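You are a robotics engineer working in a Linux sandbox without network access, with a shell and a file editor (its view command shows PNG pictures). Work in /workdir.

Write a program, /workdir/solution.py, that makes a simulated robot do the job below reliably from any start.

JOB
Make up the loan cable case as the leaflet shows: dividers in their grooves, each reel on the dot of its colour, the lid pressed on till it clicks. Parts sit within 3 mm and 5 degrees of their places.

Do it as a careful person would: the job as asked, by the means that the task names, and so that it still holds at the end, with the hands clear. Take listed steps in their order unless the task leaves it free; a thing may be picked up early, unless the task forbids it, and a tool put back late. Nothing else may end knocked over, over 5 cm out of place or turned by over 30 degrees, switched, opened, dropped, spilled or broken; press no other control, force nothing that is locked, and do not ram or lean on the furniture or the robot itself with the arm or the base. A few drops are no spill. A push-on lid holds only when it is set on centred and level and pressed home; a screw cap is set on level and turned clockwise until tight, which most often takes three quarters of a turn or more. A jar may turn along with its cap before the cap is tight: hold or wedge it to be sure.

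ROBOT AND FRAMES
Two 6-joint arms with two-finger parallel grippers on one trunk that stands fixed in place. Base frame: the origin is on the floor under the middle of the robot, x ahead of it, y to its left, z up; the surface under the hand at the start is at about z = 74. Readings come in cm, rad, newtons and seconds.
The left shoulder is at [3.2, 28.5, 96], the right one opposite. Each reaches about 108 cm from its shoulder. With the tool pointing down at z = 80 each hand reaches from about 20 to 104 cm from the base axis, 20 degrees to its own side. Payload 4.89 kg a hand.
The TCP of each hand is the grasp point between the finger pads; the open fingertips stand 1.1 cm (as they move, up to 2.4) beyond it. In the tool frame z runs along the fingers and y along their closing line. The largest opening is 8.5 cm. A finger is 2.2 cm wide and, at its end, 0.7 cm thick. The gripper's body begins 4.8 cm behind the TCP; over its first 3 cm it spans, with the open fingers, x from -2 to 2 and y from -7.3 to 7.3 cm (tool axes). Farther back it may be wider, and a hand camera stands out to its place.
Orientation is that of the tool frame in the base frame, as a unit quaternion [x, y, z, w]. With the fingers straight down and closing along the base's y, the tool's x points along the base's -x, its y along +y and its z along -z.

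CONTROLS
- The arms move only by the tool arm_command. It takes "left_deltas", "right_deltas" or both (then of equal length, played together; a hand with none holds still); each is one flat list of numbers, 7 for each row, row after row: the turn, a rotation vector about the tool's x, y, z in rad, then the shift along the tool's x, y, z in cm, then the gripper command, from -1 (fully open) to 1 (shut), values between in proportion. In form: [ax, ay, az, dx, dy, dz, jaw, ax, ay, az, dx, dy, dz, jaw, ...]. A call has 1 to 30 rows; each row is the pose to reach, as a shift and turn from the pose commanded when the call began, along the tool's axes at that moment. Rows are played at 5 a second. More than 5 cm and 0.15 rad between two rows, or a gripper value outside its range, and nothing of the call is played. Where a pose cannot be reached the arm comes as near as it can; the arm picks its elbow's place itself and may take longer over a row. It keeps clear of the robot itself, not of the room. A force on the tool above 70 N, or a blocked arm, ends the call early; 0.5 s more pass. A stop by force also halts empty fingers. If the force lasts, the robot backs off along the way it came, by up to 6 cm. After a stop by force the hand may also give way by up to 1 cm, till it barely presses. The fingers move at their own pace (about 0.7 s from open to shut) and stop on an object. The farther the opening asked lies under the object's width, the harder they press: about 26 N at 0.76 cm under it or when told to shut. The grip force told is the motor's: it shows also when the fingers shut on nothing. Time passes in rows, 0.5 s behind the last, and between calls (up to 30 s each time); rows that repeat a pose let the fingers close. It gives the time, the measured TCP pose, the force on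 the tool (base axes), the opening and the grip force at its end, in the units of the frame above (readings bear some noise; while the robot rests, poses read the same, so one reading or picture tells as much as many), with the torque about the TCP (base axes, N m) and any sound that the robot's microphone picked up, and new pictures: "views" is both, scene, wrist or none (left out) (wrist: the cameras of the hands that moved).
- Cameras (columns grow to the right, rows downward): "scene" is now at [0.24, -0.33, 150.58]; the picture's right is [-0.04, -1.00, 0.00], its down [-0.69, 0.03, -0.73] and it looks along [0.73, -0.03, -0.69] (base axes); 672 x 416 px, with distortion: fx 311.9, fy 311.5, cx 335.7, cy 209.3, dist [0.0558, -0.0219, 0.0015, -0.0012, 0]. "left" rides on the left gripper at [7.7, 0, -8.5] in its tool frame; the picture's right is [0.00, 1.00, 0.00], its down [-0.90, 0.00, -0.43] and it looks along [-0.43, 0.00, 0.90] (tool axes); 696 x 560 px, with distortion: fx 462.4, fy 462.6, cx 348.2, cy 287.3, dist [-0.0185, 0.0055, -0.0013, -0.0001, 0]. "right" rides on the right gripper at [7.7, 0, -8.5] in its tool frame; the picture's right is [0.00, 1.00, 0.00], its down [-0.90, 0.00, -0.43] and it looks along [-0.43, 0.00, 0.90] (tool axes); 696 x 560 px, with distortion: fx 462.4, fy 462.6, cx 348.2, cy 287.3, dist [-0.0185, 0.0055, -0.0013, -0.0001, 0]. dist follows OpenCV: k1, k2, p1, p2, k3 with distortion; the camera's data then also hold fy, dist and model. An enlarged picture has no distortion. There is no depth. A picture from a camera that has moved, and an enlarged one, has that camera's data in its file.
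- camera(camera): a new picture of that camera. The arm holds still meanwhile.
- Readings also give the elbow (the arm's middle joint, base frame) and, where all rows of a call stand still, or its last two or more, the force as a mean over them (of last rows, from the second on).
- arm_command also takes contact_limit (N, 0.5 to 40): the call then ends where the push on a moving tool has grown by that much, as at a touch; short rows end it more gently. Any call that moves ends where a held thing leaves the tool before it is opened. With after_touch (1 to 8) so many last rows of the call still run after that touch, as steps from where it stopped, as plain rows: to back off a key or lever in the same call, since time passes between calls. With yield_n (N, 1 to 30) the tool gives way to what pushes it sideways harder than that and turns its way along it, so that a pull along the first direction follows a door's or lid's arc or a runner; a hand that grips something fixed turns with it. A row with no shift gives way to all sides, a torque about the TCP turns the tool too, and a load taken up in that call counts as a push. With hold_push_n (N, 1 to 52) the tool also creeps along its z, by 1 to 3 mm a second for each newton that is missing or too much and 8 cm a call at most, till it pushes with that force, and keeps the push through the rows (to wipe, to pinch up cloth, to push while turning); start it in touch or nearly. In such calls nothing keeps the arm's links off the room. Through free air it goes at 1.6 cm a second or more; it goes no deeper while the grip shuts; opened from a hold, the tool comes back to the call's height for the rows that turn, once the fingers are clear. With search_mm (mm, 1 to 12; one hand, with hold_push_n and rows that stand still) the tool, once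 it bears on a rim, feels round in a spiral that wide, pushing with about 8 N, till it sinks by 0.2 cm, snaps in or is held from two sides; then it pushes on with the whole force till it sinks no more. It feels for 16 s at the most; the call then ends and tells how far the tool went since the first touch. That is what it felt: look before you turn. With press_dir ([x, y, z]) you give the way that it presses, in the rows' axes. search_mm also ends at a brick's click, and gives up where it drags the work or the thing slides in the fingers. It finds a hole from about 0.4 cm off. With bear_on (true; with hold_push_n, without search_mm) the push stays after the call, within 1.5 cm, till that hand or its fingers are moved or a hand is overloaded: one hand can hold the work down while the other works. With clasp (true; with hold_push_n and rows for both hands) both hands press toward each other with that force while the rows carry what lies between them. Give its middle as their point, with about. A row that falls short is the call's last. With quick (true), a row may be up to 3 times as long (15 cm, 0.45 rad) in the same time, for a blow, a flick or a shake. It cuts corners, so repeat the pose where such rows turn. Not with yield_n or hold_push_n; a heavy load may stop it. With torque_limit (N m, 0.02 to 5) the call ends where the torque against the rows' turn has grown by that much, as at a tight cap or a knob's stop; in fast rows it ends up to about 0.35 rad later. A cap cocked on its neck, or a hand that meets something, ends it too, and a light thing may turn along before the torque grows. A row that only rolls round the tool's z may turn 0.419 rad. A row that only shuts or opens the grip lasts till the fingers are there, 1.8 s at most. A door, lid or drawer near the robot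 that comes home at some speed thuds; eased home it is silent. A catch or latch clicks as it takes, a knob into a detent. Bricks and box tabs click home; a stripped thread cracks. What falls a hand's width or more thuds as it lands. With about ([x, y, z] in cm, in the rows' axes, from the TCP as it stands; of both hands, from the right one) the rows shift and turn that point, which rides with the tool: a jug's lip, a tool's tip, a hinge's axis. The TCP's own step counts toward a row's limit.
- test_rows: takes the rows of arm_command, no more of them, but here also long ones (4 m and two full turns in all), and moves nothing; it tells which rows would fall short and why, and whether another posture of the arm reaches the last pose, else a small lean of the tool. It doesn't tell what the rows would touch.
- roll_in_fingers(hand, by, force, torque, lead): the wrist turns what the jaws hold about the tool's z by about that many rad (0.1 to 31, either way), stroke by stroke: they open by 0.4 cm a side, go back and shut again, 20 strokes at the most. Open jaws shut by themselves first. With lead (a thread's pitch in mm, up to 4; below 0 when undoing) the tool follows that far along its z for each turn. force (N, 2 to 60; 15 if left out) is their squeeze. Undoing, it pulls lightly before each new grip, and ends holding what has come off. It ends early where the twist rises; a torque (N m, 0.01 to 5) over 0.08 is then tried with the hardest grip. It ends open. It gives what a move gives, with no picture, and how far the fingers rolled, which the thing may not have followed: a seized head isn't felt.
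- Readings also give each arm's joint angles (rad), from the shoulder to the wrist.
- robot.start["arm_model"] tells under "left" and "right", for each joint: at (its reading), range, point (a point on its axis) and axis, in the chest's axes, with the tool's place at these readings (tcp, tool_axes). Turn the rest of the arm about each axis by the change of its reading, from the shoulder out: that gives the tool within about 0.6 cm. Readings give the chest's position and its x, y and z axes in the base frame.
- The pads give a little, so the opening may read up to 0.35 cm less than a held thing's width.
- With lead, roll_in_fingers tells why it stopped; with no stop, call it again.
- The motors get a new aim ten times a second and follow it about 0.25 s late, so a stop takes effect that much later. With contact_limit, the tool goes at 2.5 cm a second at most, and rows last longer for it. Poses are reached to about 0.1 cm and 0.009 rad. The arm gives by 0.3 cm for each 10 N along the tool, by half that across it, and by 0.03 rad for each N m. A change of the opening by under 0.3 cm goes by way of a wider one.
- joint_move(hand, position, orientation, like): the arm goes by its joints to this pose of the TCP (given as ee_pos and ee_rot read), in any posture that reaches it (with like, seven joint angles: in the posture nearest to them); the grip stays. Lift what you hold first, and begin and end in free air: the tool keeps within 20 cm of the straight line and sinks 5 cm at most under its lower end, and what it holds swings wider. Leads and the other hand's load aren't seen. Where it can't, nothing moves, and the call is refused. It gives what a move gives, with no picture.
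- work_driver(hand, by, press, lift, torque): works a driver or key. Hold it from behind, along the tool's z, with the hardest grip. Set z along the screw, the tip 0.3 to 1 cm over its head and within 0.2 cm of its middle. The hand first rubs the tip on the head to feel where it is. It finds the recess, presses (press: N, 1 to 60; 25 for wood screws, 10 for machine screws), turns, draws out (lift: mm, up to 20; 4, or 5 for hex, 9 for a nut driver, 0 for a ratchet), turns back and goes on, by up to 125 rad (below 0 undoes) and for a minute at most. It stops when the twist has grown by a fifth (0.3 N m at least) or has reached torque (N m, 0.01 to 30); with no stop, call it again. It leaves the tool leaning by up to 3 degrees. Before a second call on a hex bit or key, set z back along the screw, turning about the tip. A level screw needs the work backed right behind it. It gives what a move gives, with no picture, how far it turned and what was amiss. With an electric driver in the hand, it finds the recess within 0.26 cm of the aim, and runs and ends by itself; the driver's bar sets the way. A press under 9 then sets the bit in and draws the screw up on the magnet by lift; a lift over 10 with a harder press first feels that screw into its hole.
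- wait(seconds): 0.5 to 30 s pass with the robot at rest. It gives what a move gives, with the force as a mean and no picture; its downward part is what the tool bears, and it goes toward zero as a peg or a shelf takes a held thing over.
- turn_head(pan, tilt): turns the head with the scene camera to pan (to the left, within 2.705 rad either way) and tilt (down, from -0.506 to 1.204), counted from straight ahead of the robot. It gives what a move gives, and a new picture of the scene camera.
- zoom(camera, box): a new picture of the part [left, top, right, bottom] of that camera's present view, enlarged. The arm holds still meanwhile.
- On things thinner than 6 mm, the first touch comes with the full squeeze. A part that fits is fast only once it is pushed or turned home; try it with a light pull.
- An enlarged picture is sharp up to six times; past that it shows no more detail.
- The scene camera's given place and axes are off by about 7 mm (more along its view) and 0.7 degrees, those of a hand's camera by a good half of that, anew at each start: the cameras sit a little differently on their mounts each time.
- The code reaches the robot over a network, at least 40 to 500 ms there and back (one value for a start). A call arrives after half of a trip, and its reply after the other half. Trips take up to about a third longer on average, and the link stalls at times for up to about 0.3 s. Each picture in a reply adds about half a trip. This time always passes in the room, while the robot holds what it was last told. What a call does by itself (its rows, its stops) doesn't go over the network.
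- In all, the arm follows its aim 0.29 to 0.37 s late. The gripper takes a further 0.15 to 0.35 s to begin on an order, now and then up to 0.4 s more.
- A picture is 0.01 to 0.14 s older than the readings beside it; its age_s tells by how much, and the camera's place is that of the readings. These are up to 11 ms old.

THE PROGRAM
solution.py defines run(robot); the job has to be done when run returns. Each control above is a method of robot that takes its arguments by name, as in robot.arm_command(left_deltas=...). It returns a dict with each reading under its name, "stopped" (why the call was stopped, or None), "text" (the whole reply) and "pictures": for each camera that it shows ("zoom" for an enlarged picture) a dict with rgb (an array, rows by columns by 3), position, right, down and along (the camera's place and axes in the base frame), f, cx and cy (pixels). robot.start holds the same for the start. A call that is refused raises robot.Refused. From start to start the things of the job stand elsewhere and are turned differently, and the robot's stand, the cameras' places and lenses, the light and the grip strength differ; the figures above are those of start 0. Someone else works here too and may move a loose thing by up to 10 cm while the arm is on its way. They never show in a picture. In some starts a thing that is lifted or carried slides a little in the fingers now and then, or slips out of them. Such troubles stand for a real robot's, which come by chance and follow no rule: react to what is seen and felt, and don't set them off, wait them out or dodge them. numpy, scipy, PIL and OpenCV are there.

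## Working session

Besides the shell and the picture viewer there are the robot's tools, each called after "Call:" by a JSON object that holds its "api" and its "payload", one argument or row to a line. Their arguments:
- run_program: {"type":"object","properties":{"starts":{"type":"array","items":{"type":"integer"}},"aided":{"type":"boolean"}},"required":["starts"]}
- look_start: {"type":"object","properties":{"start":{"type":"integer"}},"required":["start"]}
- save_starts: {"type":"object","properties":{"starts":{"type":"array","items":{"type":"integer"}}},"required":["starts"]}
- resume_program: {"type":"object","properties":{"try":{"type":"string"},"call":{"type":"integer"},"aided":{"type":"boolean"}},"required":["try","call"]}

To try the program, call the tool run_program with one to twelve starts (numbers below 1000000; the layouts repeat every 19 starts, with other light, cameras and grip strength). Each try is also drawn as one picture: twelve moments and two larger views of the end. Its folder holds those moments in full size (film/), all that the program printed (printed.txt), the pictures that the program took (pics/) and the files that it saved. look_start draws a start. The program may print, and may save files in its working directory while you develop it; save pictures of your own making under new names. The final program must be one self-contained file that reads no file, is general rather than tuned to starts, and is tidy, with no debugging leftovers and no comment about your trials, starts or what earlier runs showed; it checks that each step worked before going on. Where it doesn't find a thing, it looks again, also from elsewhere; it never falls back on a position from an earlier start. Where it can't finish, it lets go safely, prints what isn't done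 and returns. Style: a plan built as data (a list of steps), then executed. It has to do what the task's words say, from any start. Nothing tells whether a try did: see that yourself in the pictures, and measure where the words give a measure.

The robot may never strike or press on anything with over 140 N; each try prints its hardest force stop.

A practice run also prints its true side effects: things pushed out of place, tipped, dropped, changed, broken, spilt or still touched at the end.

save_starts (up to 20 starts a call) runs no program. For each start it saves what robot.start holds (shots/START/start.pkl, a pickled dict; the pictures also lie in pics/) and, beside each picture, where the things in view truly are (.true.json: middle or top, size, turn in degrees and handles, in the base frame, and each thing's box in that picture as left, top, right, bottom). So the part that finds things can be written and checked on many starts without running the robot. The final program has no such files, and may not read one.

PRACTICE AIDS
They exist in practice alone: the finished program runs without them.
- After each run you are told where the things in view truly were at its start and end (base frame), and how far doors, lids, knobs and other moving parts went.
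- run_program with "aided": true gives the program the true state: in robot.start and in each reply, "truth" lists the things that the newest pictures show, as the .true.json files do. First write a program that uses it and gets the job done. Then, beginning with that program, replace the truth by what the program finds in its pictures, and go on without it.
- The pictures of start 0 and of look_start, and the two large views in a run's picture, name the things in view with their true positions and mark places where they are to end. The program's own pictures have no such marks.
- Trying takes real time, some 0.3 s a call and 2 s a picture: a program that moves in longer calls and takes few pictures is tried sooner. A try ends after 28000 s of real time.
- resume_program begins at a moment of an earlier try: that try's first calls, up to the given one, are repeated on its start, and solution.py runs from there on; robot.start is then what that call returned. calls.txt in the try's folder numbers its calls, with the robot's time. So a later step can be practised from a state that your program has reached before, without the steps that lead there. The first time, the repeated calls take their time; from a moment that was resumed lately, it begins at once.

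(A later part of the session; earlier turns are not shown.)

```bash
cd /workdir/dev && cat b_arm.py
```

```text
# ---------------------------------------------------------------- arms

FULL_OPENING = 8.5
CAMERA_SLOPE = 25.5
MOUNT = pose((7.69, 0, -8.45)) @ turn(Z, 90) @ turn(X, -CAMERA_SLOPE)
# The leaflet stands at the back of the table; the hands pass this x only to fetch what lies beyond it.
BACK = 100
# A wall runs beside the table; the middles of the arms' links stay within this y.
SIDE = 64
UPPER_ARM, FOREARM, LINK_RADIUS = 42.5, 39.2, 6.5

Posture = namedtuple("Posture", "heading roll joints reachable")


class Mishap(Exception):
    """Something did not go as planned; the step may be tried again."""


def hand_turn(yaw, pitch=0):
    """Fingers down, with the camera looking towards `yaw`; a pitch below zero leans the fingers that way."""
    return turn(Z, yaw) @ turn(Y, 180 + pitch)


def yaw_and_lean(tool):
    """Split a tool's orientation into a yaw and a rotation vector that leans it."""
    level = turn(unit(np.cross(tool[:3, 2], -Z)), angle(tool[:3, 2], -Z)) @ tool
    yaw = bearing(-level[:3, 0])
    return yaw, rotvec(inv(hand_turn(yaw)) @ tool)


def withdrawn(tool, distance):
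    return tool @ pose((0, 0, -distance))


class Arm:
    """One arm: what it can reach, where it is commanded to be (`aim`) and where it is (`hand`)."""

    def __init__(self, robot, side):
        self.robot, self.side, self.sign = robot, side, 1 if side == "left" else -1
        self.shoulder = np.array([6, 42 * self.sign, 96])
        self.home = moved(hand_turn(0), (58, 38 * self.sign, 98))
        self.hand, self.other = Thing("hand", None), None
        self.load, self.grasp, self.source, self.setbacks = None, None, None, 0
        self.mount, self.balance, self.opening = MOUNT, None, FULL_OPENING
        self.read(robot.start)
        self.aim = self.hand.pose

    def read(self, reply):
        side = self.side
        self.width, self.force, self.text = reply[f"{side}_gripper_width"], reply[f"{side}_ft_force"], reply["text"]
        self.hand.shape = hand_shape(round(self.width, 1))
        self.hand.pose = pose(reply[f"{side}_ee_pos"], Rotation.from_quat(reply[f"{side}_ee_rot"]).as_matrix())

    def holds(self):
        return self.width > self.grasp.width - min(0.5, self.grasp.width / 2)

    def bodies(self, tool):
        """The hand and its load with the tool at this pose."""
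        return [self.hand.at(tool)] + ([self.load.at(tool @ self.load.local)] if self.load else [])

    def extent(self, tools):
        """Lowest z and greatest x of the hand and its load, for each of these tool poses."""
        points = np.vstack([apply(body.pose, body.shape.skin) for body in self.bodies(SAME)]).T
        return ((tools[..., 2, :3] @ points).min(-1) + tools[..., 2, 3],
                (tools[..., 0, :3] @ points).max(-1) + tools[..., 0, 3])

    def posture(self, tools):
        """How the arm stands with its tool at each of these poses."""
        x, y, z, at = np.moveaxis(np.asarray(tools)[..., :3, :], -1, 0)
        wrist = at - 24.2 * z
        dx, dy, _ = np.moveaxis(wrist - self.shoulder, -1, 0)
        heading = np.arctan2(dy, dx) + self.sign * np.arcsin(13.4 / np.maximum(np.hypot(dx, dy), 14))
        ahead = np.stack([np.cos(heading), np.sin(heading), 0 * heading], -1)
        link = np.cross(z, np.cross(Z, ahead))
        knuckle = wrist - 10 * unit(link)
        out, up = ((knuckle - self.shoulder) * ahead).sum(-1), knuckle[..., 2] - self.shoulder[2]
        roll = np.degrees(np.arctan2((y * link).sum(-1), -(x * link).sum(-1)))
        span = np.clip(np.hypot(out, up), 10, 81)
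        lift = np.arctan2(up, out) + np.arccos((span ** 2 + UPPER_ARM ** 2 - FOREARM ** 2) / (2 * span * UPPER_ARM))
        elbow, forearm_end = (self.shoulder + a[..., None] * ahead + b[..., None] * Z
                              for a, b in ((UPPER_ARM * np.cos(lift), UPPER_ARM * np.sin(lift)), (out, up)))
        joints = np.array([elbow, forearm_end, knuckle, wrist, at - 16 * z])
        reachable = ((out > 22) & (span < 80.8) & (abs(roll) < 168) & (norm(link, axis=-1) > 0.45)
                     & (joints[:-1, ..., 2].min(0) > TABLE + 12) & (abs(joints[..., 1]).max(0) < SIDE))
        return Posture(np.degrees(heading), roll, joints, reachable)

    def reaches(self, *tools):
        return self.posture(tools).reachable.all()

    def outline(self, tool):
        """Points along the middle of the arm's links, and points on the hand."""
        joints = self.posture(tool).joints
        return np.linspace(joints[:-1], joints[1:], 8).reshape(-1, 3), apply(tool, self.hand.shape.skin[::12])

    def apart(self, tool, other_tool, margin):
        """Whether the arms keep clear of each other with their tools at these poses."""
        (links, hand), (other_links, other_hand) = self.outline(tool), self.other.outline(other_tool)
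        return (cdist(links, other_links).min() > 2 * LINK_RADIUS + margin
                and min(cdist(links, other_hand).min(), cdist(hand, other_links).min()) > LINK_RADIUS + margin
                and clearance(self.bodies(tool), self.other.bodies(other_tool), margin) >= margin)

    def line(self, start, end, stride):
        """Poses from `start` straight to `end`, turning about the vertical the way that the wrist can."""
        (yaw, lean), (end_yaw, end_lean) = yaw_and_lean(start), yaw_and_lean(end)
        posture = self.posture([start, end])
        sweep = np.diff(posture.heading - posture.roll)[0]
        sweep += wrap(end_yaw - yaw - sweep)
        shift = end[:3, 3] - start[:3, 3]
        count = int(max(norm(shift) / stride, (np.radians(abs(sweep)) + norm(end_lean - lean)) / 0.12)) + 1
        return np.array([moved(hand_turn(yaw + t * sweep) @ nudge(np.r_[0, 0, 0, lean + t * (end_lean - lean)]),
                               start[:3, 3] + t * shift) for t in np.linspace(0, 1, count + 1)])

    def route(self, goal, floor, margin):
        """A way to the goal that rises till all is above `floor`, crosses and comes down; None if there is none."""
        stride = 2.5 if self.load else 4
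        back = max(BACK, *self.extent(np.array([self.aim, goal]))[1]) + 0.5
        inward = unit((self.shoulder - (self.aim[:3, 3] + goal[:3, 3]) / 2) * (1, 1, 0))
        for detour in (0, 7, 14, 24):
            corners = [self.aim, goal]
            if detour:
                turning_place = (self.aim[:3, 3] + goal[:3, 3]) / 2 + detour * inward
                corners[1:1] = [pose(turning_place, corner[:3, :3]) for corner in corners]
            across = np.concatenate([self.line(a, b, stride)[:-1] for a, b in zip(corners, corners[1:])] + [[goal]])
            lowest, farthest = self.extent(across)
            across[:, 2, 3] += np.maximum(floor - lowest, 0)
            posture = self.posture(across)
            if (posture.reachable[1:].all() and abs(np.diff(posture.roll)).max() < 60 and farthest.max() < back
                    and all(self.apart(tool, self.other.aim, margin) for tool in across[1:])):
                rise, descent = self.line(self.aim, across[0], 1.5), self.line(across[-1], goal, 1.5)
                return np.concatenate([rise[1:], across[1:], descent[1:]])
        return None

    def play(self, path, pressing=False, **limits):
        """Follow these poses. Tells whether a touch ended the move; any other stop is a mishap."""
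        for rows in np.array_split(np.array(path), (len(path) + 23) // 24):
            jaw = 1 - 2 * self.opening / FULL_OPENING
            deltas = [float(n) for row in inv(self.aim) @ rows for n in (*rotvec(row), *row[:3, 3], jaw)]
            reply = self.robot.arm_command(**{f"{self.side}_deltas": deltas}, **limits)
            self.read(reply)
            start, self.aim, stop = self.aim, rows[-1], reply["stopped"]
            NOTE("play", self, len(rows), limits, stop)  # DEV
            if stop and "row's line" in stop:
                way = unit(self.aim[:3, 3] - start[:3, 3])
                self.aim = moved(self.aim, way * (way @ (self.hand.pose[:3, 3] - self.aim[:3, 3])))
                return True
            if stop or "out of reach" in self.text or not (pressing or close(self.aim, self.hand.pose, 1.2, 4)):
                self.aim = self.hand.pose
                raise Mishap(f"the {self.side} arm stopped short: {stop or 'it could not follow'}")
        return False

    def slide(self, goal, stride=1.5):
        self.play(self.line(self.aim, goal, stride)[1:])

    def feel(self, goal, force, stride=0.35):
        """Move straight and slowly, without turning. Tells whether a touch ended the move."""
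        return self.play(self.line(self.aim, pose(goal[:3, 3], self.aim[:3, :3]), stride)[1:], contact_limit=force)

    def set_fingers(self, opening):
        self.opening = opening
        self.play([self.aim] * 3)

    def settle_at(self, goal):
        """Bring the tool exactly to a pose. Friction leaves the same error each time it comes from the same side."""
        aim = goal
        for _ in range(3):
            outset = moved(aim, (-0.3, 0.5, 1.2)) @ turn(unit(np.ones(3)), 1.2)
            self.play([*self.line(self.aim, outset, 1)[1:], outset, *self.line(outset, aim, 0.4)[1:], aim, aim])
            error = inv(self.hand.pose) @ goal
            NOTE("settle", error[:3, 3], np.degrees(rotvec(error)))  # DEV
            if close(error, SAME, 0.07, 0.4):
                return
            aim = aim @ nudge(0.9 * np.r_[error[:3, 3], rotvec(error)])


# ---------------------------------------------------------------- grasps

# All in the part's frame: `tool` is the hand once it has shut, `entry` the hand as it comes in.
# A `flush` grasp needs the fingertips right down on what the part lies on.
Grasp = namedtuple("Grasp", "tool entry width opening cost flush")


def grasp(face, tips, yaw, pitch, width, room, cost, skew=0, flush=False):
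    """A grasp from above in the frame `face`, with the fingertips' lowest corners down to the point `tips`."""
    corner = np.clip(pitch / 20, -1, 1) * 0.6
    rise = (1.1 - abs(corner)) * abs(np.sin(np.radians(pitch)))
    anchor = face @ pose(np.add(tips, (0, 0, rise))) @ hand_turn(yaw, pitch)
    back = pose((corner, 0, -tip_length(width)))
    return Grasp(anchor @ back, anchor @ turn(X, skew) @ back, width, min(width + room, FULL_OPENING),
                 cost + abs(pitch) / 8 + abs(skew) / 4, flush)


@cache
def divider_grasps(length):
    found = []
    spots = [x for x in np.arange(-8.8, 9, 1.1) if abs(x) < length / 2 - 0.9]
    for edge, yaw, x in product((0, 180), (0, 180), spots):
        cost, top = abs(x) / 2, DIVIDER_HEIGHT / 2
        leans = [(0, 0), (12, 0), (-12, 0), (24, 0), (-24, 0), (45, 0), (-45, 0), (0, 20), (0, -20)]
        for (pitch, skew), (depth, room, extra) in product(leans, ((1.55, 2.1, 0), (0.9, 1.3, 3))):
            found.append(grasp(turn(X, edge), (x, 0, top - depth), yaw, pitch, DIVIDER_THICKNESS, room,
                               cost + extra, skew))
        for pitch, skew, depth in ((0, 0, 0.7), (0, 15, 0.7), (0, -15, 0.7), (0, 0, 0), (15, 0, 0), (-15, 0, 0)):
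            found.append(grasp(turn(X, edge + 90), (x, 0, -depth - 0.1), yaw, pitch, DIVIDER_HEIGHT, 1.0,
                               cost + 6 - depth, skew, flush=not depth))
    return found


@cache
def reel_grasps():
    found = [grasp(SAME, (0, 0, REEL_BODY + 0.15), yaw, pitch, 2 * HUB_RADIUS, 1.6, 0)
             for yaw, pitch in product(range(0, 360, 10), range(-32, 33, 8))]
    for spin, tumble, depth in product(range(0, 360, 30), range(0, 360, 20), (0.6, 1.4)):
        face = pose((0, 0, REEL_BODY / 2)) @ turn(Z, spin) @ turn(Y, tumble)
        found.append(grasp(face, (0, 0, -depth), 0, 0, 2 * REEL_RADIUS, 1.4, 9 - depth))
    return found


@cache
def lid_grasps():
    return [grasp(SAME, (0, 0, LID_TOP + 0.3), yaw, pitch, width, 1.6, cost)
            for yaws, width, cost in (((90, 270), 2 * HANDLE_HALF[0], 0), ((0, 180), 2 * HANDLE_HALF[1], 4))
            for yaw, pitch in product(yaws, range(-32, 33, 8))]
```

```bash
cd /workdir/dev && sed -n 1,420p c_job.py
```

```text
# ---------------------------------------------------------------- parts

# hover: how far above the rim a part waits while it and the case are measured
# stages: heights above the seat at which it is checked on its way in
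# leeway: how far off it may be along its x, y and z (cm) and about them (degrees)
Kind = namedtuple("Kind", "symmetries hover stages leeway stands")
DIVIDER_KIND = Kind((SAME, REVERSED), 1.3, (2.6, 0), (0.6, 0.32, 0.4, 15, 2, 2.5), False)
REEL_KIND = Kind((SAME,), 1.3, (0,), (0.23, 0.23, 0.4, 7, 7, 3.3), True)
LID_KIND = Kind((SAME, REVERSED), 5, (0.1,), (0.3, 0.3, 0.4, 2, 2, 2), True)
# Parts are judged by the point that the cameras see best: a divider's top edge, the top of a reel's coil.
DATUM = 1.3 * Z


class Part(Thing):
    """A thing that has a seat in the case."""

    def __init__(self, name, shape, kind, grasps, seat, at=None):
        super().__init__(name, shape, at)
        self.kind, self.grasps, self.seats = kind, grasps, [seat @ symmetry for symmetry in kind.symmetries]
        # how high above its seat it just clears the rim
        self.rim = CASE_HEIGHT - seat[2, 3] - shape.low[2]
        self.misses = []

    def cost_of(self, grasp):
        """A grasp's cost, raised for each time that one like it has failed."""
        return grasp.cost + 3 * sum(close(grasp.entry, entry, 2, 11) for entry in self.misses)

    def off(self, goal):
        """How far the part is from a pose, as a share of its leeway."""
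        error = inv(goal) @ self.pose
        shares = np.r_[apply(error, DATUM) - DATUM, np.degrees(rotvec(error))] / self.kind.leeway
        return max(norm(shares[:2]), *abs(shares))


def make_parts(stand):
    level = FLOOR + DIVIDER_HEIGHT / 2
    dividers = [("long divider", LONG_DIVIDER, LONG, pose((0, 0, level)), 4.5),
                ("first short divider", SHORT_DIVIDER, SHORT, moved(turn(Z, 90), (PITCH / 2, 0, level)), 0),
                ("second short divider", SHORT_DIVIDER, SHORT, moved(turn(Z, 90), (-PITCH / 2, 0, level)), -4.5)]
    parts = [Part(name, shape, DIVIDER_KIND, divider_grasps(length), seat, pose((0, slot, 2.5)))
             for name, shape, length, seat, slot in dividers]
    for part in parts:
        part.host = stand
    parts += [Part(f"{colour} reel", reel_shape(colour), REEL_KIND, reel_grasps(), pose((*cell(colour), FLOOR)))
              for colour in DOTS]
    parts.append(Part("lid", LID, LID_KIND, lid_grasps(), pose((0, 0, LID_SEAT))))
    return {part.name: part for part in parts}


# ---------------------------------------------------------------- seeing

# places on the table that the cameras sweep when a thing is not where it was
SWEEP = [np.array([x, y, TABLE]) for y in (0, 24, -24, 48, -48) for x in (76, 92)]
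# directions to look from: the swing from the arm's own heading, and the slope from the vertical
ABOVE, LOW = ((-45, 25), (45, 25)), ((0, 52),)


class Scene:
    """The arms, the things on the table, and the ways of looking at them."""

    def __init__(self, robot):
        self.robot = robot
        self.arms = left, right = Arm(robot, "left"), Arm(robot, "right")
        left.other, right.other = right, left
        self.case, self.stand = Thing("case", CASE, upright=True), Thing("stand", STAND, upright=True)
        self.parts = make_parts(self.stand)

    def known(self, but=()):
        return [thing for thing in (self.case, self.stand, *self.parts.values()) if thing.known and thing not in but]

    def group(self, thing):
        """A thing with those that ride on it, and all the others."""
        members = [thing] + [part for part in self.parts.values() if part.host is thing]
        return members, self.known(but=members)

    def lying(self, but=()):
        return self.known(but=[*but, *(arm.load for arm in self.arms)])

    def way(self, arm, goal, margin=3):
        floor = 1 + max([TABLE + CASE_HEIGHT] + [thing.heights().max() for thing in self.lying()])
        return arm.route(goal, floor, margin)

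    def travel(self, arm, goal, opening=None, margin=3):
        path = self.way(arm, goal, margin)
        if path is None and goal is not arm.home and not arm.other.load:
            self.park(arm.other)
            path = self.way(arm, goal, margin)
        if path is None:
            raise Mishap(f"the {arm.side} arm finds no way")
        arm.opening = arm.opening if opening is None else opening
        arm.play(path)
        # Commands are relative, so the pose that they count from would drift if it were never read afresh.
        arm.aim = arm.hand.pose

    def park(self, arm):
        if not close(arm.aim, arm.home, 1, 3):
            self.travel(arm, arm.home, FULL_OPENING, margin=0)

    def look(self, *arms):
        """A view from each of these arms' cameras, once the arms have come to rest."""
        reply = self.robot.wait(seconds=0.6)
        for arm in self.arms:
            arm.read(reply)
        hands = [arm.hand.at(arm.hand.pose) for arm in self.arms]
        return [View(self.robot.camera(camera=arm.side)["pictures"][arm.side], arm.hand.pose, arm.mount, hands,
                     arm.balance) for arm in arms]

    def viewpoints(self, arm, target, headings, slope, distance):
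        """Tool poses for seeing the target, the nearest to what is asked first. No two calls give quite the same."""
        headings, slope = np.add(headings, RANDOM.uniform(-6, 6)), slope + RANDOM.uniform(-2, 2)
        options = product(headings, (0, 15, -15, 30, -30, 50, -50), (0, 8, 16, 26, -10), (0, 6, 13))
        for heading, swing, tip, extra in sorted(options, key=lambda o: abs(o[1]) / 2 + abs(o[2]) + o[3]):
            tool = hand_turn(heading + swing, CAMERA_SLOPE - slope - tip)
            tool = moved(tool, target - apply(tool @ MOUNT, (distance + extra) * np.array([0, -0.1, 1])))
            lowest, farthest = arm.extent(tool)
            if arm.reaches(tool) and farthest < BACK and lowest > TABLE + 7 and arm.apart(tool, arm.other.aim, 4):
                yield tool

    def take_viewpoint(self, arm, tools):
        """Go to the first of these poses that there is a way to. Tells whether there was one."""
        tool = next((tool for tool in islice(tools, 20) if self.way(arm, tool) is not None), None)
        if tool is not None:
            self.travel(arm, tool, FULL_OPENING)
        return tool is not None

    def free_arm(self, target):
        return min((arm for arm in self.arms if not arm.load), key=lambda arm: norm(arm.shoulder - target))

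    def look_at(self, target, distance, directions=ABOVE, arm=None):
        """Views of a place out of several directions."""
        arm, views = arm or self.free_arm(target), []
        if not arm.other.load:
            self.park(arm.other)
        for swing, slope in directions:
            heading = bearing(target - arm.shoulder) + swing * arm.sign
            if self.take_viewpoint(arm, self.viewpoints(arm, target, [heading], slope, distance)):
                views += self.look(arm)
        return views

    def track(self, thing, views, freedom=None):
        """Measure a thing where it is believed to be. Tells whether it is there."""
        members, others = self.group(thing)
        return bool(views) and thing.known and measure(members, views, others, freedom) > 0

    def locate(self, thing, views):
        """Measure a thing in these views, searching them unless it is in a fixed place. Tells whether it is there."""
        if not views:
            return False
        if (thing.host or thing.upright) and self.track(thing, views):
            return True
        thing.ride(None)
        members, others = self.group(thing)
        found = search(members, views, others)
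        if found:
            self.level(thing, views)
        return found

    def level(self, thing, views):
        """What seems to stand on the table does so exactly."""
        if angle(thing.pose[:3, 2], Z) < 8 and abs(thing.pose[2, 3] - TABLE) < 0.4:
            before = thing.pose
            thing.pose = moved(turn(Z, bearing(before[:, 0])), (*thing.middle[:2], TABLE))
            if not self.track(thing, views, spread(0.3, 3, upright=True)):
                thing.pose = before

    def find(self, thing):
        """Measure a thing from near by. If it is not there, look round that place and then over the whole table."""
        last = thing.middle * (1, 1, 0) + (0, 0, TABLE + 1.5) if thing.known else SWEEP[0]
        wider = [last] * thing.known + sorted(SWEEP, key=lambda place: norm(place - last))
        if thing.known and self.look_closely(thing):
            return
        for place in wider:
            views = self.look_at(place, 38, ((-55, 25), (0, 30), (55, 25)))
            if thing.host and self.locate(thing.host, views) and self.look_closely(thing):
                return
            if (thing.known or not thing.host) and self.locate(thing, views) and self.look_closely(thing):
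                return
        raise Unfinished(f"the {thing.name} is nowhere to be seen")

    def look_closely(self, thing):
        for _ in range(3):
            expected, host = thing.middle, thing.host
            target = expected * (1, 1, 0) + (0, 0, min(expected[2], TABLE + 3))
            # A thin plate needs a low view as well, or its height and lean stay uncertain.
            directions = ABOVE + LOW * (thing.shape in (LONG_DIVIDER, SHORT_DIVIDER))
            views = self.look_at(target, 25 if host else 17 + thing.shape.radius, directions)
            if host:
                self.locate(host, views)
            if not self.locate(thing, views):
                return False
            if norm((thing.middle - expected)[:2]) < 3:
                return True
        return False

    def survey(self):
        """Find the case, calibrate both cameras on it, and take a first look at everything else."""
        views = []
        for arm in self.arms:
            self.calibrate(arm)
            views += self.look_at(np.array([84, 23 * arm.sign, TABLE]), 40, ((-40, 25), (30, 25)), arm)
        for thing in (self.stand, *self.parts.values()):
            if not thing.host:
                self.locate(thing, views)
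        if not self.stand.known:
            self.find(self.stand)

    def calibrate(self, arm):
        for place in ([self.case.middle] if self.case.known else []) + SWEEP:
            views = self.look_at(place, 40, ((0, 25),), arm)
            for self.case.pose in candidates([self.case], views, [])[:1]:
                self.case.pose = likely_twins([self.case], views, [])[0]
                if likeness([self.case], views, [])[0] > 0.55:
                    views = self.look_at(self.case.middle, 28, ((-70, 28), (-10, 48), (30, 20), (85, 28)), arm)
                    mount, support = calibrate(views, MOUNT, self.case)
                    NOTE("calibrate", arm.side, support, (inv(MOUNT) @ mount)[:3, 3])  # DEV
                    if support > 0.75 and len(views) > 2:
                        arm.mount, arm.balance = mount, np.median([view.balance for view in views], 0)
                        return
        raise Unfinished("the case is nowhere to be seen")


# ---------------------------------------------------------------- handling

LIFT = 4.6


class Unfinished(Exception):
    """The job cannot go on."""


class Job(Scene):
    """Taking parts up and fitting them into the case."""

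    closed = False

    def seated(self, part, share=1.0):
        if part.kind is LID_KIND:
            return self.closed
        return min(part.off(self.case.pose @ seat) for seat in part.seats) < share

    def hand_fits(self, part, tool, opening, margin):
        """Whether an open hand has room at this pose, and on its way there, among all things but the part."""
        hands = [Thing("hand", hand_shape(round(opening, 1)), withdrawn(tool, back)) for back in (0, 1.5)]
        points = apply(tool, hands[0].shape.skin)
        return (points[:, 2].min() > TABLE + margin and points[:, 0].max() < max(BACK, tool[0, 3] + 6)
                and clearance(hands, self.lying(but=[part]), 0.3) > margin)

    def can_take(self, part, grasp):
        tool = part.pose @ grasp.entry
        return self.hand_fits(part, tool, grasp.opening, -0.15 if grasp.flush else 0.08)

    def can_set(self, arm, part, grasp, goal):
        tool = goal @ grasp.tool
        return (arm.reaches(tool, moved(tool, 6 * Z), withdrawn(tool, 4)) and angle(tool[:3, 2], -Z) < 42
                and self.hand_fits(part, tool, grasp.width + 1.3, 0.15))

    def seat_for(self, arm, part, grasp):
        """The seat that the arm can put the part in with this grasp, if any."""
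        options = sorted(part.seats, key=lambda seat: abs(arm.posture(self.case.pose @ seat @ grasp.tool).roll))
        return next((seat for seat in options if self.can_set(arm, part, grasp, self.case.pose @ seat)), None)

    def free_spots(self, arm, part):
        """Places on the table, near the arm, with room for the part."""
        spots = [np.array([x, y * arm.sign, TABLE]) for x, y in product(range(66, 90, 3), range(0, 49, 3))
                 if x - part.shape.radius > 61]
        room = Shape([disc(part.shape.radius + 1, (0, 4), "vague")])
        spots.sort(key=lambda spot: norm(spot - part.middle) + 2 * max(norm(spot - arm.shoulder) - 78, 0))
        return (spot for spot in spots if clearance([Thing("room", room, pose(spot))], self.lying(but=[part])) > 0.5)

    def rest_for(self, arm, part, grasp):
        """A pose on the table from which the part, set down with this grasp, can go on to its seat; if any."""
        if not part.kind.stands or angle(grasp.tool[:3, 2], -Z) > 42 or grasp.width == 2 * REEL_RADIUS:
            return None
        yaw = bearing(self.case.pose[:3, 0])
        for spot, swing in product(islice(self.free_spots(arm, part), 3), (0, 45, -45, 90, -90, 135, -135, 180)):
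            rest = moved(turn(Z, yaw + swing), spot)
            if self.can_set(arm, part, grasp, rest):
                return rest
        return None

    def meeting_for(self, arm, part, held):
        """A grasp for the other hand and a pose of the part at which to pass it over, if there are any."""
        giver = Thing("hand", hand_shape(round(held.width + 1.3, 1)), held.tool)
        useful = [g for g in part.grasps if g.tool[2, 2] < -0.8 and not g.flush and np.allclose(g.tool, g.entry)
                  and g.width != 2 * REEL_RADIUS and angle(g.tool[:3, 2], held.tool[:3, 2]) > 55]
        for taken in sorted(useful, key=part.cost_of):
            takers = [Thing("hand", hand_shape(round(taken.opening, 1)), withdrawn(taken.tool, d)) for d in (0, 4)]
            if clearance(takers, [giver], 2) < 1.2:
                continue
            if not part.kind.stands and self.seat_for(arm.other, part, taken) is None:
                continue
            across = unit(taken.tool[:3, 2] - held.tool[:3, 2]) * arm.sign
            down = unit(np.cross(across, np.cross(taken.tool[:3, 2] + held.tool[:3, 2] + 1e-3, across)))
            axes = inv(pose(part.shape.middle, np.column_stack([np.cross(down, across), across, -down])))
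            for height, lean, swing in product((9, 14, 20), (0, -30, -60, 30, -90), (0, 25, -25)):
                meeting = pose((74, 0, TABLE + height)) @ turn(Z, swing) @ turn(Y, lean) @ axes
                ends = [(arm, meeting @ held.tool), (arm.other, meeting @ taken.tool)]
                if all(a.reaches(tool, withdrawn(tool, 8)) and apply(tool, giver.shape.skin)[:, 2].min() > TABLE + 5.5
                       for a, tool in ends):
                    return taken, meeting
        return None

    def choose_grasp(self, part):
        """The arm and grasp that bring the part to its seat: at once, after a rest, or by way of the other hand."""
        options = []
        for arm in self.arms:
            tools = part.pose @ np.array([grasp.entry for grasp in part.grasps])
            posture = arm.posture(tools)
            usable = (posture.reachable & (tools[:, 2, 2] < -0.55) & arm.posture(withdrawn(tools, 4)).reachable
                      & arm.posture(moved(tools, 6 * Z)).reachable)
            extra = abs(posture.roll) / 100 + norm(part.middle - arm.shoulder) / 5 + 6 * (tools[:, 2, 2] > -0.75)
            options += [(part.cost_of(part.grasps[i]) + extra[i], arm, part.grasps[i]) for i in np.flatnonzero(usable)]
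        options.sort(key=lambda option: option[0])
        for _, arm, grasp in options:
            if self.seat_for(arm, part, grasp) is not None and self.can_take(part, grasp):
                return arm, grasp
        takeable = list(islice(((arm, grasp) for _, arm, grasp in options if self.can_take(part, grasp)), 40))
        for way_on, (arm, grasp) in product((self.rest_for, self.meeting_for), takeable):
            if way_on(arm, part, grasp) is not None:
                return arm, grasp
        raise Mishap(f"there is no way to grasp the {part.name}")

    def grip(self, arm, part, grasp):
        """From a little way off, go in and shut the fingers on the part."""
        tool = part.pose @ grasp.entry
        arm.slide(withdrawn(tool, 2.5))
        touched = arm.feel(withdrawn(tool, -0.35 * grasp.flush), 3)
        if not touched or norm(arm.aim[:3, 3] - tool[:3, 3]) < 0.45:
            if touched:
                arm.slide(withdrawn(arm.aim, 0.08 if grasp.flush else 0.15))
            arm.set_fingers(0)
        if arm.opening or not -min(0.4, grasp.width / 2) < arm.width - grasp.width < 0.35:
            part.misses.append(grasp.entry)
            arm.set_fingers(grasp.opening)
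            arm.slide(withdrawn(arm.aim, 4))
            raise Mishap(f"the fingers missed the {part.name}")
        # The pads centre the part and square it up, but do not move it along their faces.
        offset = (inv(arm.hand.pose) @ part.pose @ grasp.tool)[:3, 3] * (1, 0, 1)
        part.host, part.local = arm.hand, pose(offset) @ inv(grasp.tool)
        arm.load, arm.grasp, arm.setbacks = part, grasp, 0

    def lay_by(self, arm):
        """A tool pose that holds the load `LIFT` above a free spot on the table."""
        below = np.r_[arm.load.middle[:2], arm.load.heights().min() - LIFT]
        tools = (moved(arm.aim, spot - below) for spot in self.free_spots(arm, arm.load))
        return next((tool for tool in tools if arm.reaches(tool, moved(tool, -LIFT * Z))), arm.aim)

    def pick(self, part):
        arm, grasp = self.choose_grasp(part)
        NOTE("pick", part, arm.side, yaw_and_lean(part.pose @ grasp.entry), grasp.tool[:3, 3], grasp[2:])  # DEV
        self.park(arm.other)
        self.travel(arm, withdrawn(part.pose @ grasp.entry, 4.5), grasp.opening)
        if not self.track(part, self.look(arm), spread(0.05, 0.3)):
            raise Mishap(f"the {part.name} is no longer where it was")
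        at_case = clearance([part], [self.case]) < 1
        self.grip(arm, part, grasp)
        arm.source = moved(arm.aim, LIFT * Z)
        arm.slide(arm.source)
        if at_case:
            arm.source = self.lay_by(arm)
        if not arm.holds():
            raise Mishap(f"the {part.name} slipped out")

    def measure_load(self, arm, views):
        """See how the part sits in the fingers now: it may have slid or swung between the pads."""
        part = arm.load
        if not arm.holds():
            raise Mishap(f"the {part.name} slipped out")
        members, others = self.group(part)
        pads = withdrawn(arm.hand.pose, 0.7 - tip_length(arm.width))
        freedom = np.array([0.3, 0.02, 0.3, 0.004, 0.1, 0.004])
        for slips in (product((0, 5, -5), (0,)), product((0, 10, -10, 19, -19, 30, -30), (0, 0.7, -0.7))):
            guesses = [pads @ moved(turn(Y, pitch), shift * X) @ inv(pads) @ part.pose for pitch, shift in slips]
            if best_of(guesses, members, views, others, freedom, pads):
                arm.grasp = arm.grasp._replace(tool=inv(part.local))
                return
        raise Mishap(f"the {part.name} cannot be made out in the fingers")

    def release(self, arm, host=None):
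        part = arm.load
        part.ride(host)
        arm.load = None
        arm.set_fingers(min(arm.grasp.width + 1.3, FULL_OPENING))
        arm.slide(withdrawn(arm.aim, 4))

    def post_watcher(self, arm):
        """Put the other hand's camera where it sees the load from the side."""
        watcher, part = arm.other, arm.load
        own = bearing(part.middle - watcher.shoulder)
        sideways = bearing(arm.aim[:3, 1])
        headings = [h for h in (sideways, sideways + 180) if abs(wrap(h - own)) < 100] + [own] * part.kind.stands
        points = apply(part.local, part.shape.edges[0][::7])

        def suits(tool):
            camera = (inv(arm.aim) @ tool @ MOUNT)[:3, 3]
            return ((arm.hand.shape.cast(camera, points - camera)[0] < 1).mean() < 0.45
                    and watcher.apart(tool, moved(arm.aim, -5 * Z), 4))

        tools = self.viewpoints(watcher, part.middle - 1.5 * Z, headings, 52, 32)
        if not self.take_viewpoint(watcher, filter(suits, tools)):
            raise Mishap(f"the {part.name} cannot be seen from the side")

    def watch(self, arm):
        """Measure the case and the load with both cameras."""
        views = self.look(arm, arm.other)
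        self.measure_load(arm, views)
        if not self.track(self.case, views):
            raise Mishap("the case is no longer where it was")

    def bring_down(self, arm, seat):
        """Lower the load into its seat, checking on the way; when it catches, lift it and line it up again."""
        part = arm.load

        def tool_at(height):
            return moved(self.case.pose @ seat @ inv(part.local), height * Z)

        def level_with(height):
            return moved(arm.aim, (tool_at(height)[2, 3] - arm.hand.pose[2, 3]) * Z)
```

```bash
cd /workdir/dev && sed -n '421,$p' c_job.py
```

```text
        def gets_to(height):
            arm.feel(level_with(height - 0.5 * (height == part.kind.stages[-1])), 5)
            if not part.kind.stands:
                self.watch(arm)
            NOTE("stage", part, height, inv(moved(self.case.pose @ seat, height * Z)) @ part.pose)  # DEV
            return part.off(moved(self.case.pose @ seat, height * Z)) < 1

        hover = part.rim + part.kind.hover
        self.travel(arm, tool_at(hover))
        self.post_watcher(arm)
        for _ in range(3):
            self.watch(arm)
            if not close(arm.aim, tool_at(hover), 2.5, 8):
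                raise Mishap(f"the {part.name} has shifted in the fingers")
            arm.settle_at(tool_at(part.rim + 0.45))
            if all(map(gets_to, part.kind.stages)):
                return arm.slide(level_with(part.kind.stages[-1]))
            print(f"The {part.name} caught on its way in; lifting it again.")
            arm.slide(level_with(hover))
        raise Mishap(f"the {part.name} does not go in")

    def press_home(self, arm):
        """Press the lid down step by step till it clicks."""
        start, clicked = arm.aim, False
        while not clicked and arm.force[2] < 40 and start[2, 3] - arm.aim[2, 3] < 3:
            arm.play([moved(arm.aim, -0.25 * Z)] * 2, pressing=True)
            clicked = "snap" in arm.text or "click" in arm.text
        self.closed = clicked
        arm.slide(moved(arm.aim, (arm.hand.pose[2, 3] - arm.aim[2, 3]) * Z), 0.5)
        if not clicked:
            raise Mishap("the lid does not click")

    def put_down(self, arm, above):
        """Set the load down under a tool pose that is `LIFT` above its resting place."""
        self.travel(arm, above)
        arm.feel(moved(above, -(LIFT + 0.6) * Z), 4)
        self.release(arm)

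    def pass_over(self, arm, taken, meeting):
        part, taker = arm.load, arm.other
        self.travel(arm, meeting @ inv(part.local))
        self.travel(taker, withdrawn(meeting @ taken.tool, 8), taken.opening, margin=1)
        self.measure_load(arm, self.look(arm, taker))
        self.grip(taker, part, taken)
        arm.load, taker.source = None, self.lay_by(taker)
        arm.set_fingers(min(arm.grasp.width + 1.3, FULL_OPENING))
        arm.slide(withdrawn(arm.aim, 8))
        self.park(arm)

    def carry_on(self, arm):
        """Take the load one stage nearer to its seat. Tells whether it has been seen to be in it."""
        part = arm.load
        seat = self.seat_for(arm, part, arm.grasp)
        if seat is not None:
            self.bring_down(arm, seat)
            if part.kind is LID_KIND:
                self.press_home(arm)
            self.release(arm, self.case)
            return self.closed or self.confirm([part], self.look(arm, arm.other)) == []
        if (rest := self.rest_for(arm, part, arm.grasp)) is not None:
            self.put_down(arm, moved(rest @ inv(part.local), LIFT * Z))
        elif meeting := self.meeting_for(arm, part, arm.grasp):
            self.pass_over(arm, *meeting)
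        else:
            self.put_down(arm, arm.source)
        return False

    def confirm(self, parts, views):
        """Those of the parts that need a closer look, since these views do not show them well within their seats."""
        if not self.track(self.case, views):
            return parts
        freedom = spread(0.2, 2) * (1, 1, 1, 1, 1, 2.5)
        return [part for part in parts
                if not (part.host is self.case and self.track(part, views, freedom) and self.seated(part, 0.72))]

    def fit_in(self, name):
        """Bring a part from wherever it is into its seat, and see that it is there."""
        part = self.parts[name]
        for _ in range(10):
            holder = next((arm for arm in self.arms if arm.load), None)
            if holder:
                load = holder.load
                if self.carry_on(holder) and load is part:
                    return
                continue
            if not (self.closed and part.kind is LID_KIND):
                self.find(part)
            if self.seated(part):
                return part.ride(self.case)
            self.pick(part)
        raise Mishap(f"the {name} does not stay in its seat")

    def check_reels(self):
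        """Look into the case before it is closed, and put right any reel that has been pushed off its dot."""
        reels = [part for part in self.parts.values() if part.kind is REEL_KIND]
        for part in self.confirm(reels, self.look_at(self.case.middle, 27)):
            self.fit_in(part.name)

    def recover(self):
        """After a mishap, note what has slipped out, take a load back to where it came from and look for the case."""
        self.look()
        for arm in (arm for arm in self.arms if arm.load):
            arm.setbacks += 1
            if self.closed or not arm.holds():
                self.release(arm)
                continue
            arm.slide(moved(arm.aim, max(arm.source[2, 3] - arm.aim[2, 3], 0) * Z))
            if arm.setbacks > 2:
                self.put_down(arm, arm.source)
            else:
                self.travel(arm, arm.source)
            self.find(self.case)

    def perform(self, step):
        for attempt in range(12):
            try:
                if attempt:
                    self.recover()
                return step.action(self, *step.arguments)
            except (Mishap, self.robot.Refused) as mishap:
                print(f"Trying again: {mishap}.")
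        raise Unfinished(f"too many mishaps while trying to {step.words}")

    def stand_clear(self):
        """Set down whatever is still held and take both hands away."""
        for arm in sorted(self.arms, key=lambda arm: not arm.load) * 2:
            try:
                if arm.load and (self.closed or not arm.holds()):
                    self.release(arm)
                elif arm.load:
                    self.put_down(arm, arm.source)
                self.park(arm)
            except (Mishap, self.robot.Refused) as mishap:
                print(f"While standing clear: {mishap}.")


# ---------------------------------------------------------------- the plan

Step = namedtuple("Step", "words action arguments")

PLAN = [
    Step("find the case and the parts", Job.survey, ()),
    *(Step(f"put the {name} into its grooves", Job.fit_in, (name,))
      for name in ("long divider", "first short divider", "second short divider")),
    *(Step(f"put the {colour} reel on its dot", Job.fit_in, (f"{colour} reel",)) for colour in DOTS),
    Step("check that the reels are still on their dots", Job.check_reels, ()),
    Step("press the lid on till it clicks", Job.fit_in, ("lid",)),
]


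def run(robot):
    job, remaining = Job(robot), list(PLAN)
    try:
        while remaining:
            job.perform(remaining[0])
            print(f"Done: {remaining.pop(0).words}.")
    except Exception as reason:
        NOTE("stop", _tb.format_exc())  # DEV
        print(f"Stopping: {reason}.")
    job.stand_clear()
    for step in remaining:
        print(f"Not done: {step.words}.")
```

```bash
cd /workdir/dev && sed -n 375,512p a_core.py
```

```text
        return ((pixels > margin) & (pixels < self.size - 1 - margin)).all(-1)

    def cast(self, pixels, things):
        """Depth, paint and index of the first of these things, or of the hands, behind each pixel."""
        rays = self.rays(pixels)
        depth, paint, index = np.full(len(rays), np.inf), np.full(len(rays), "", "U8"), np.full(len(rays), -1)
        directions = unit(rays)
        for i, thing in enumerate(things + self.hands):
            sight, back = thing.middle - self.pose[:3, 3], inv(thing.pose)
            near = np.flatnonzero(sight @ sight - (directions @ sight) ** 2 < thing.shape.radius ** 2)
            if len(near):
                hit, painted = thing.shape.cast(apply(back, self.pose[:3, 3]), rays[near] @ back[:3, :3].T)
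                first = hit < depth[near]
                depth[near[first]], paint[near[first]], index[near[first]] = hit[first], painted[first], i
        return depth, paint, index

    def table_colour(self):
        pixels = self.project(np.array(list(product(np.arange(66, 100), np.arange(-45, 45), [TABLE]))))
        u, v = pixels[self.inside(pixels)].astype(int).T
        colours = self.rgb[v, u]
        warm = colours[:, 0] / (colours[:, 2] + 1)
        colours = colours[(colours.mean(1) > 0.6 * np.median(colours)) & (warm > np.percentile(warm, 25))]
        return np.median(colours, 0) + 3

    @cached_property
    def colour(self):
        """Hue, saturation and brightness of every pixel, relative to the table."""
        red, green, blue = cv2.split(np.log((cv2.GaussianBlur(self.rgb, (0, 0), 0.8) + 3) / self.balance))
        hue = (np.degrees(np.arctan2(green - blue, red - green)) + 60) % 360 - 60
        return hue, np.hypot(red - green, green - blue), np.maximum(np.maximum(red, green), blue)

    def mask(self, paint):
        """How well each pixel matches a paint, from 0 to 1."""
        if paint not in self.masks:
            (hue, saturation, brightness), (hues, saturations, brightnesses) = self.colour, PALETTE[paint]
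            match = window(saturation, saturations, 0.07) * window(brightness, brightnesses, 0.2)
            self.masks[paint] = (match * window(hue, hues, 8) if hues else match).astype(np.float32)
        return self.masks[paint]


# ---------------------------------------------------------------- measuring by edges

Marks = namedtuple("Marks", "points pixels normals weights")
Fit = namedtuple("Fit", "support count")


def visible_edges(view, members, others):
    """Points of the members' outlines that this view should show: place, pixel, outward normal and paint."""
    found = []
    for i, member in enumerate(members):
        points, tangents, paints = member.shape.edges
        points, tangents = apply(member.pose, points), tangents @ member.pose[:3, :3].T
        pixels = view.project(points)
        along = unit(view.project(points + 0.01 * tangents) - pixels)
        seen = view.inside(pixels, 5)
        points, pixels, paints, normals = points[seen], pixels[seen], paints[seen], along[seen, ::-1] * (1, -1)
        depth = apply(inv(view.pose), points)[:, 2]
        own, background = [], []
        for sign in (-1, 1):
            hit, paint, index = view.cast(pixels + sign * 1.5 * normals, members + others)
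            own.append((paint == paints) & (index == i) & (abs(hit - depth) < 1))
            background.append((paint != paints) & (hit > depth - 0.4) & (paint != "vague")
                              & ((paints != "clear") | (index < 0)))
        forward, backward = own[0] & background[1], own[1] & background[0]
        normals[backward] *= -1
        keep = forward | backward
        found.append((points[keep], pixels[keep], normals[keep], paints[keep]))
    return tuple(map(np.concatenate, zip(*found)))


def find_marks(view, members, others, reach):
    """For each expected outline point, the matching edge in the picture within `reach` cm."""
    points, pixels, normals, paints = visible_edges(view, members, others)
    if not len(points):
        return Marks(points, pixels, normals, np.zeros(0))
    span = np.maximum(reach * view.focal[0] / norm(points - view.pose[:3, 3], axis=1), 2.5)
    steps = np.arange(-np.ceil(span.max()) - 3, np.ceil(span.max()) + 3.1, 0.5)
    spots = pixels[:, None] + normals[:, None] * steps[:, None]
    beside = normals[:, None, ::-1] * (1, -1)

    def profile(image, rows):
        maps = [(spots[rows] + k * beside[rows]).astype(np.float32) for k in (-1, 0, 1)]
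        return sum(cv2.remap(image, m, None, cv2.INTER_LINEAR, borderMode=cv2.BORDER_REPLICATE) for m in maps) / 3

    slope = gaussian_filter1d(profile(view.rgb, slice(None)) / view.balance, 1.4, axis=1, order=1) * 2
    strength = np.zeros(slope.shape[:2])
    for paint in set(paints):
        rows = paints == paint
        if paint in CONTRAST:
            strength[rows] = np.maximum(-CONTRAST[paint] * slope[rows].mean(2), 0)
        else:
            drop = -gaussian_filter1d(profile(view.mask(paint), rows), 4, axis=1, order=1) * 10
            strength[rows] = norm(slope[rows], axis=2) * np.clip(2 * drop - 0.4, 0, 1)
    peak = (strength >= np.roll(strength, 1, 1)) & (strength > np.roll(strength, -1, 1))
    score = np.sqrt(strength) * peak * np.maximum(1 - (steps / span[:, None]) ** 2, 0)
    rows, best = np.arange(len(points)), np.clip(score.argmax(1), 1, len(steps) - 2)
    before, top, after = (strength[rows, best + k] for k in (-1, 0, 1))
    offset = steps[best] + 0.25 * np.clip((after - before) / np.maximum(2 * top - before - after, 1e-6), -1, 1)
    weights = np.clip(top / 0.025 - 0.3, 0, 1) * (score[rows, best] > 0)
    return Marks(points, pixels + normals * offset[:, None], normals, weights)


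def misfit(view, marks, change, camera):
    """How far each mark lies from its outline point, in pixels, once that has moved by `change`."""
    return ((view.pixels(apply(inv(camera) @ change, marks.points)) - marks.pixels) * marks.normals).sum(1)


def solve(residuals, weights, prior, freedom, scale):
    """Robust least squares for a small step; `prior` and `freedom` say where it is expected."""
    step = np.zeros(len(freedom))
    base = residuals(step)
    jacobian = np.column_stack([(residuals(d) - base) / 1e-4 for d in np.eye(len(step)) * 1e-4])
    for _ in range(8):
        # Neighbouring edge points share their errors, so each counts as a fraction of a reading.
        trust = 0.25 * weights / (1 + ((base + jacobian @ step) / scale) ** 2) ** 2
        normal = jacobian.T @ (jacobian * trust[:, None]) + np.diag(freedom ** -2.0)
        step = np.linalg.solve(normal, prior / freedom ** 2 - jacobian.T @ (trust * base))
    return step


def spread(shift, degrees, upright=False):
    """Expected errors of a pose along and about its own axes. An upright thing neither rises nor leans."""
    return np.repeat([shift, np.radians(degrees)], 3) * ((1, 1, 1e-5, 1e-5, 1e-5, 1) if upright else 1)


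def fit(members, views, others, freedom=None, pivot=None):
    """Move the first member, with those that ride on it, till their edges lie on the pictures' edges.

    `freedom` tells how far it may be off along and about the axes of `pivot`, by default its own.
    """
    thing, start = members[0], members[0].pose
    freedom = spread(0.6, 6, thing.upright) if freedom is None else freedom
    pivot, total = start if pivot is None else pivot, np.zeros(6)
    for reach in (0.6, 0.35, 0.2, 0.12):
        marks, back = [find_marks(view, members, others, reach) for view in views], start @ inv(thing.pose)
        weights = np.concatenate([m.weights for m in marks])
        if weights.sum() < 8:
            return Fit(0, 0)
```

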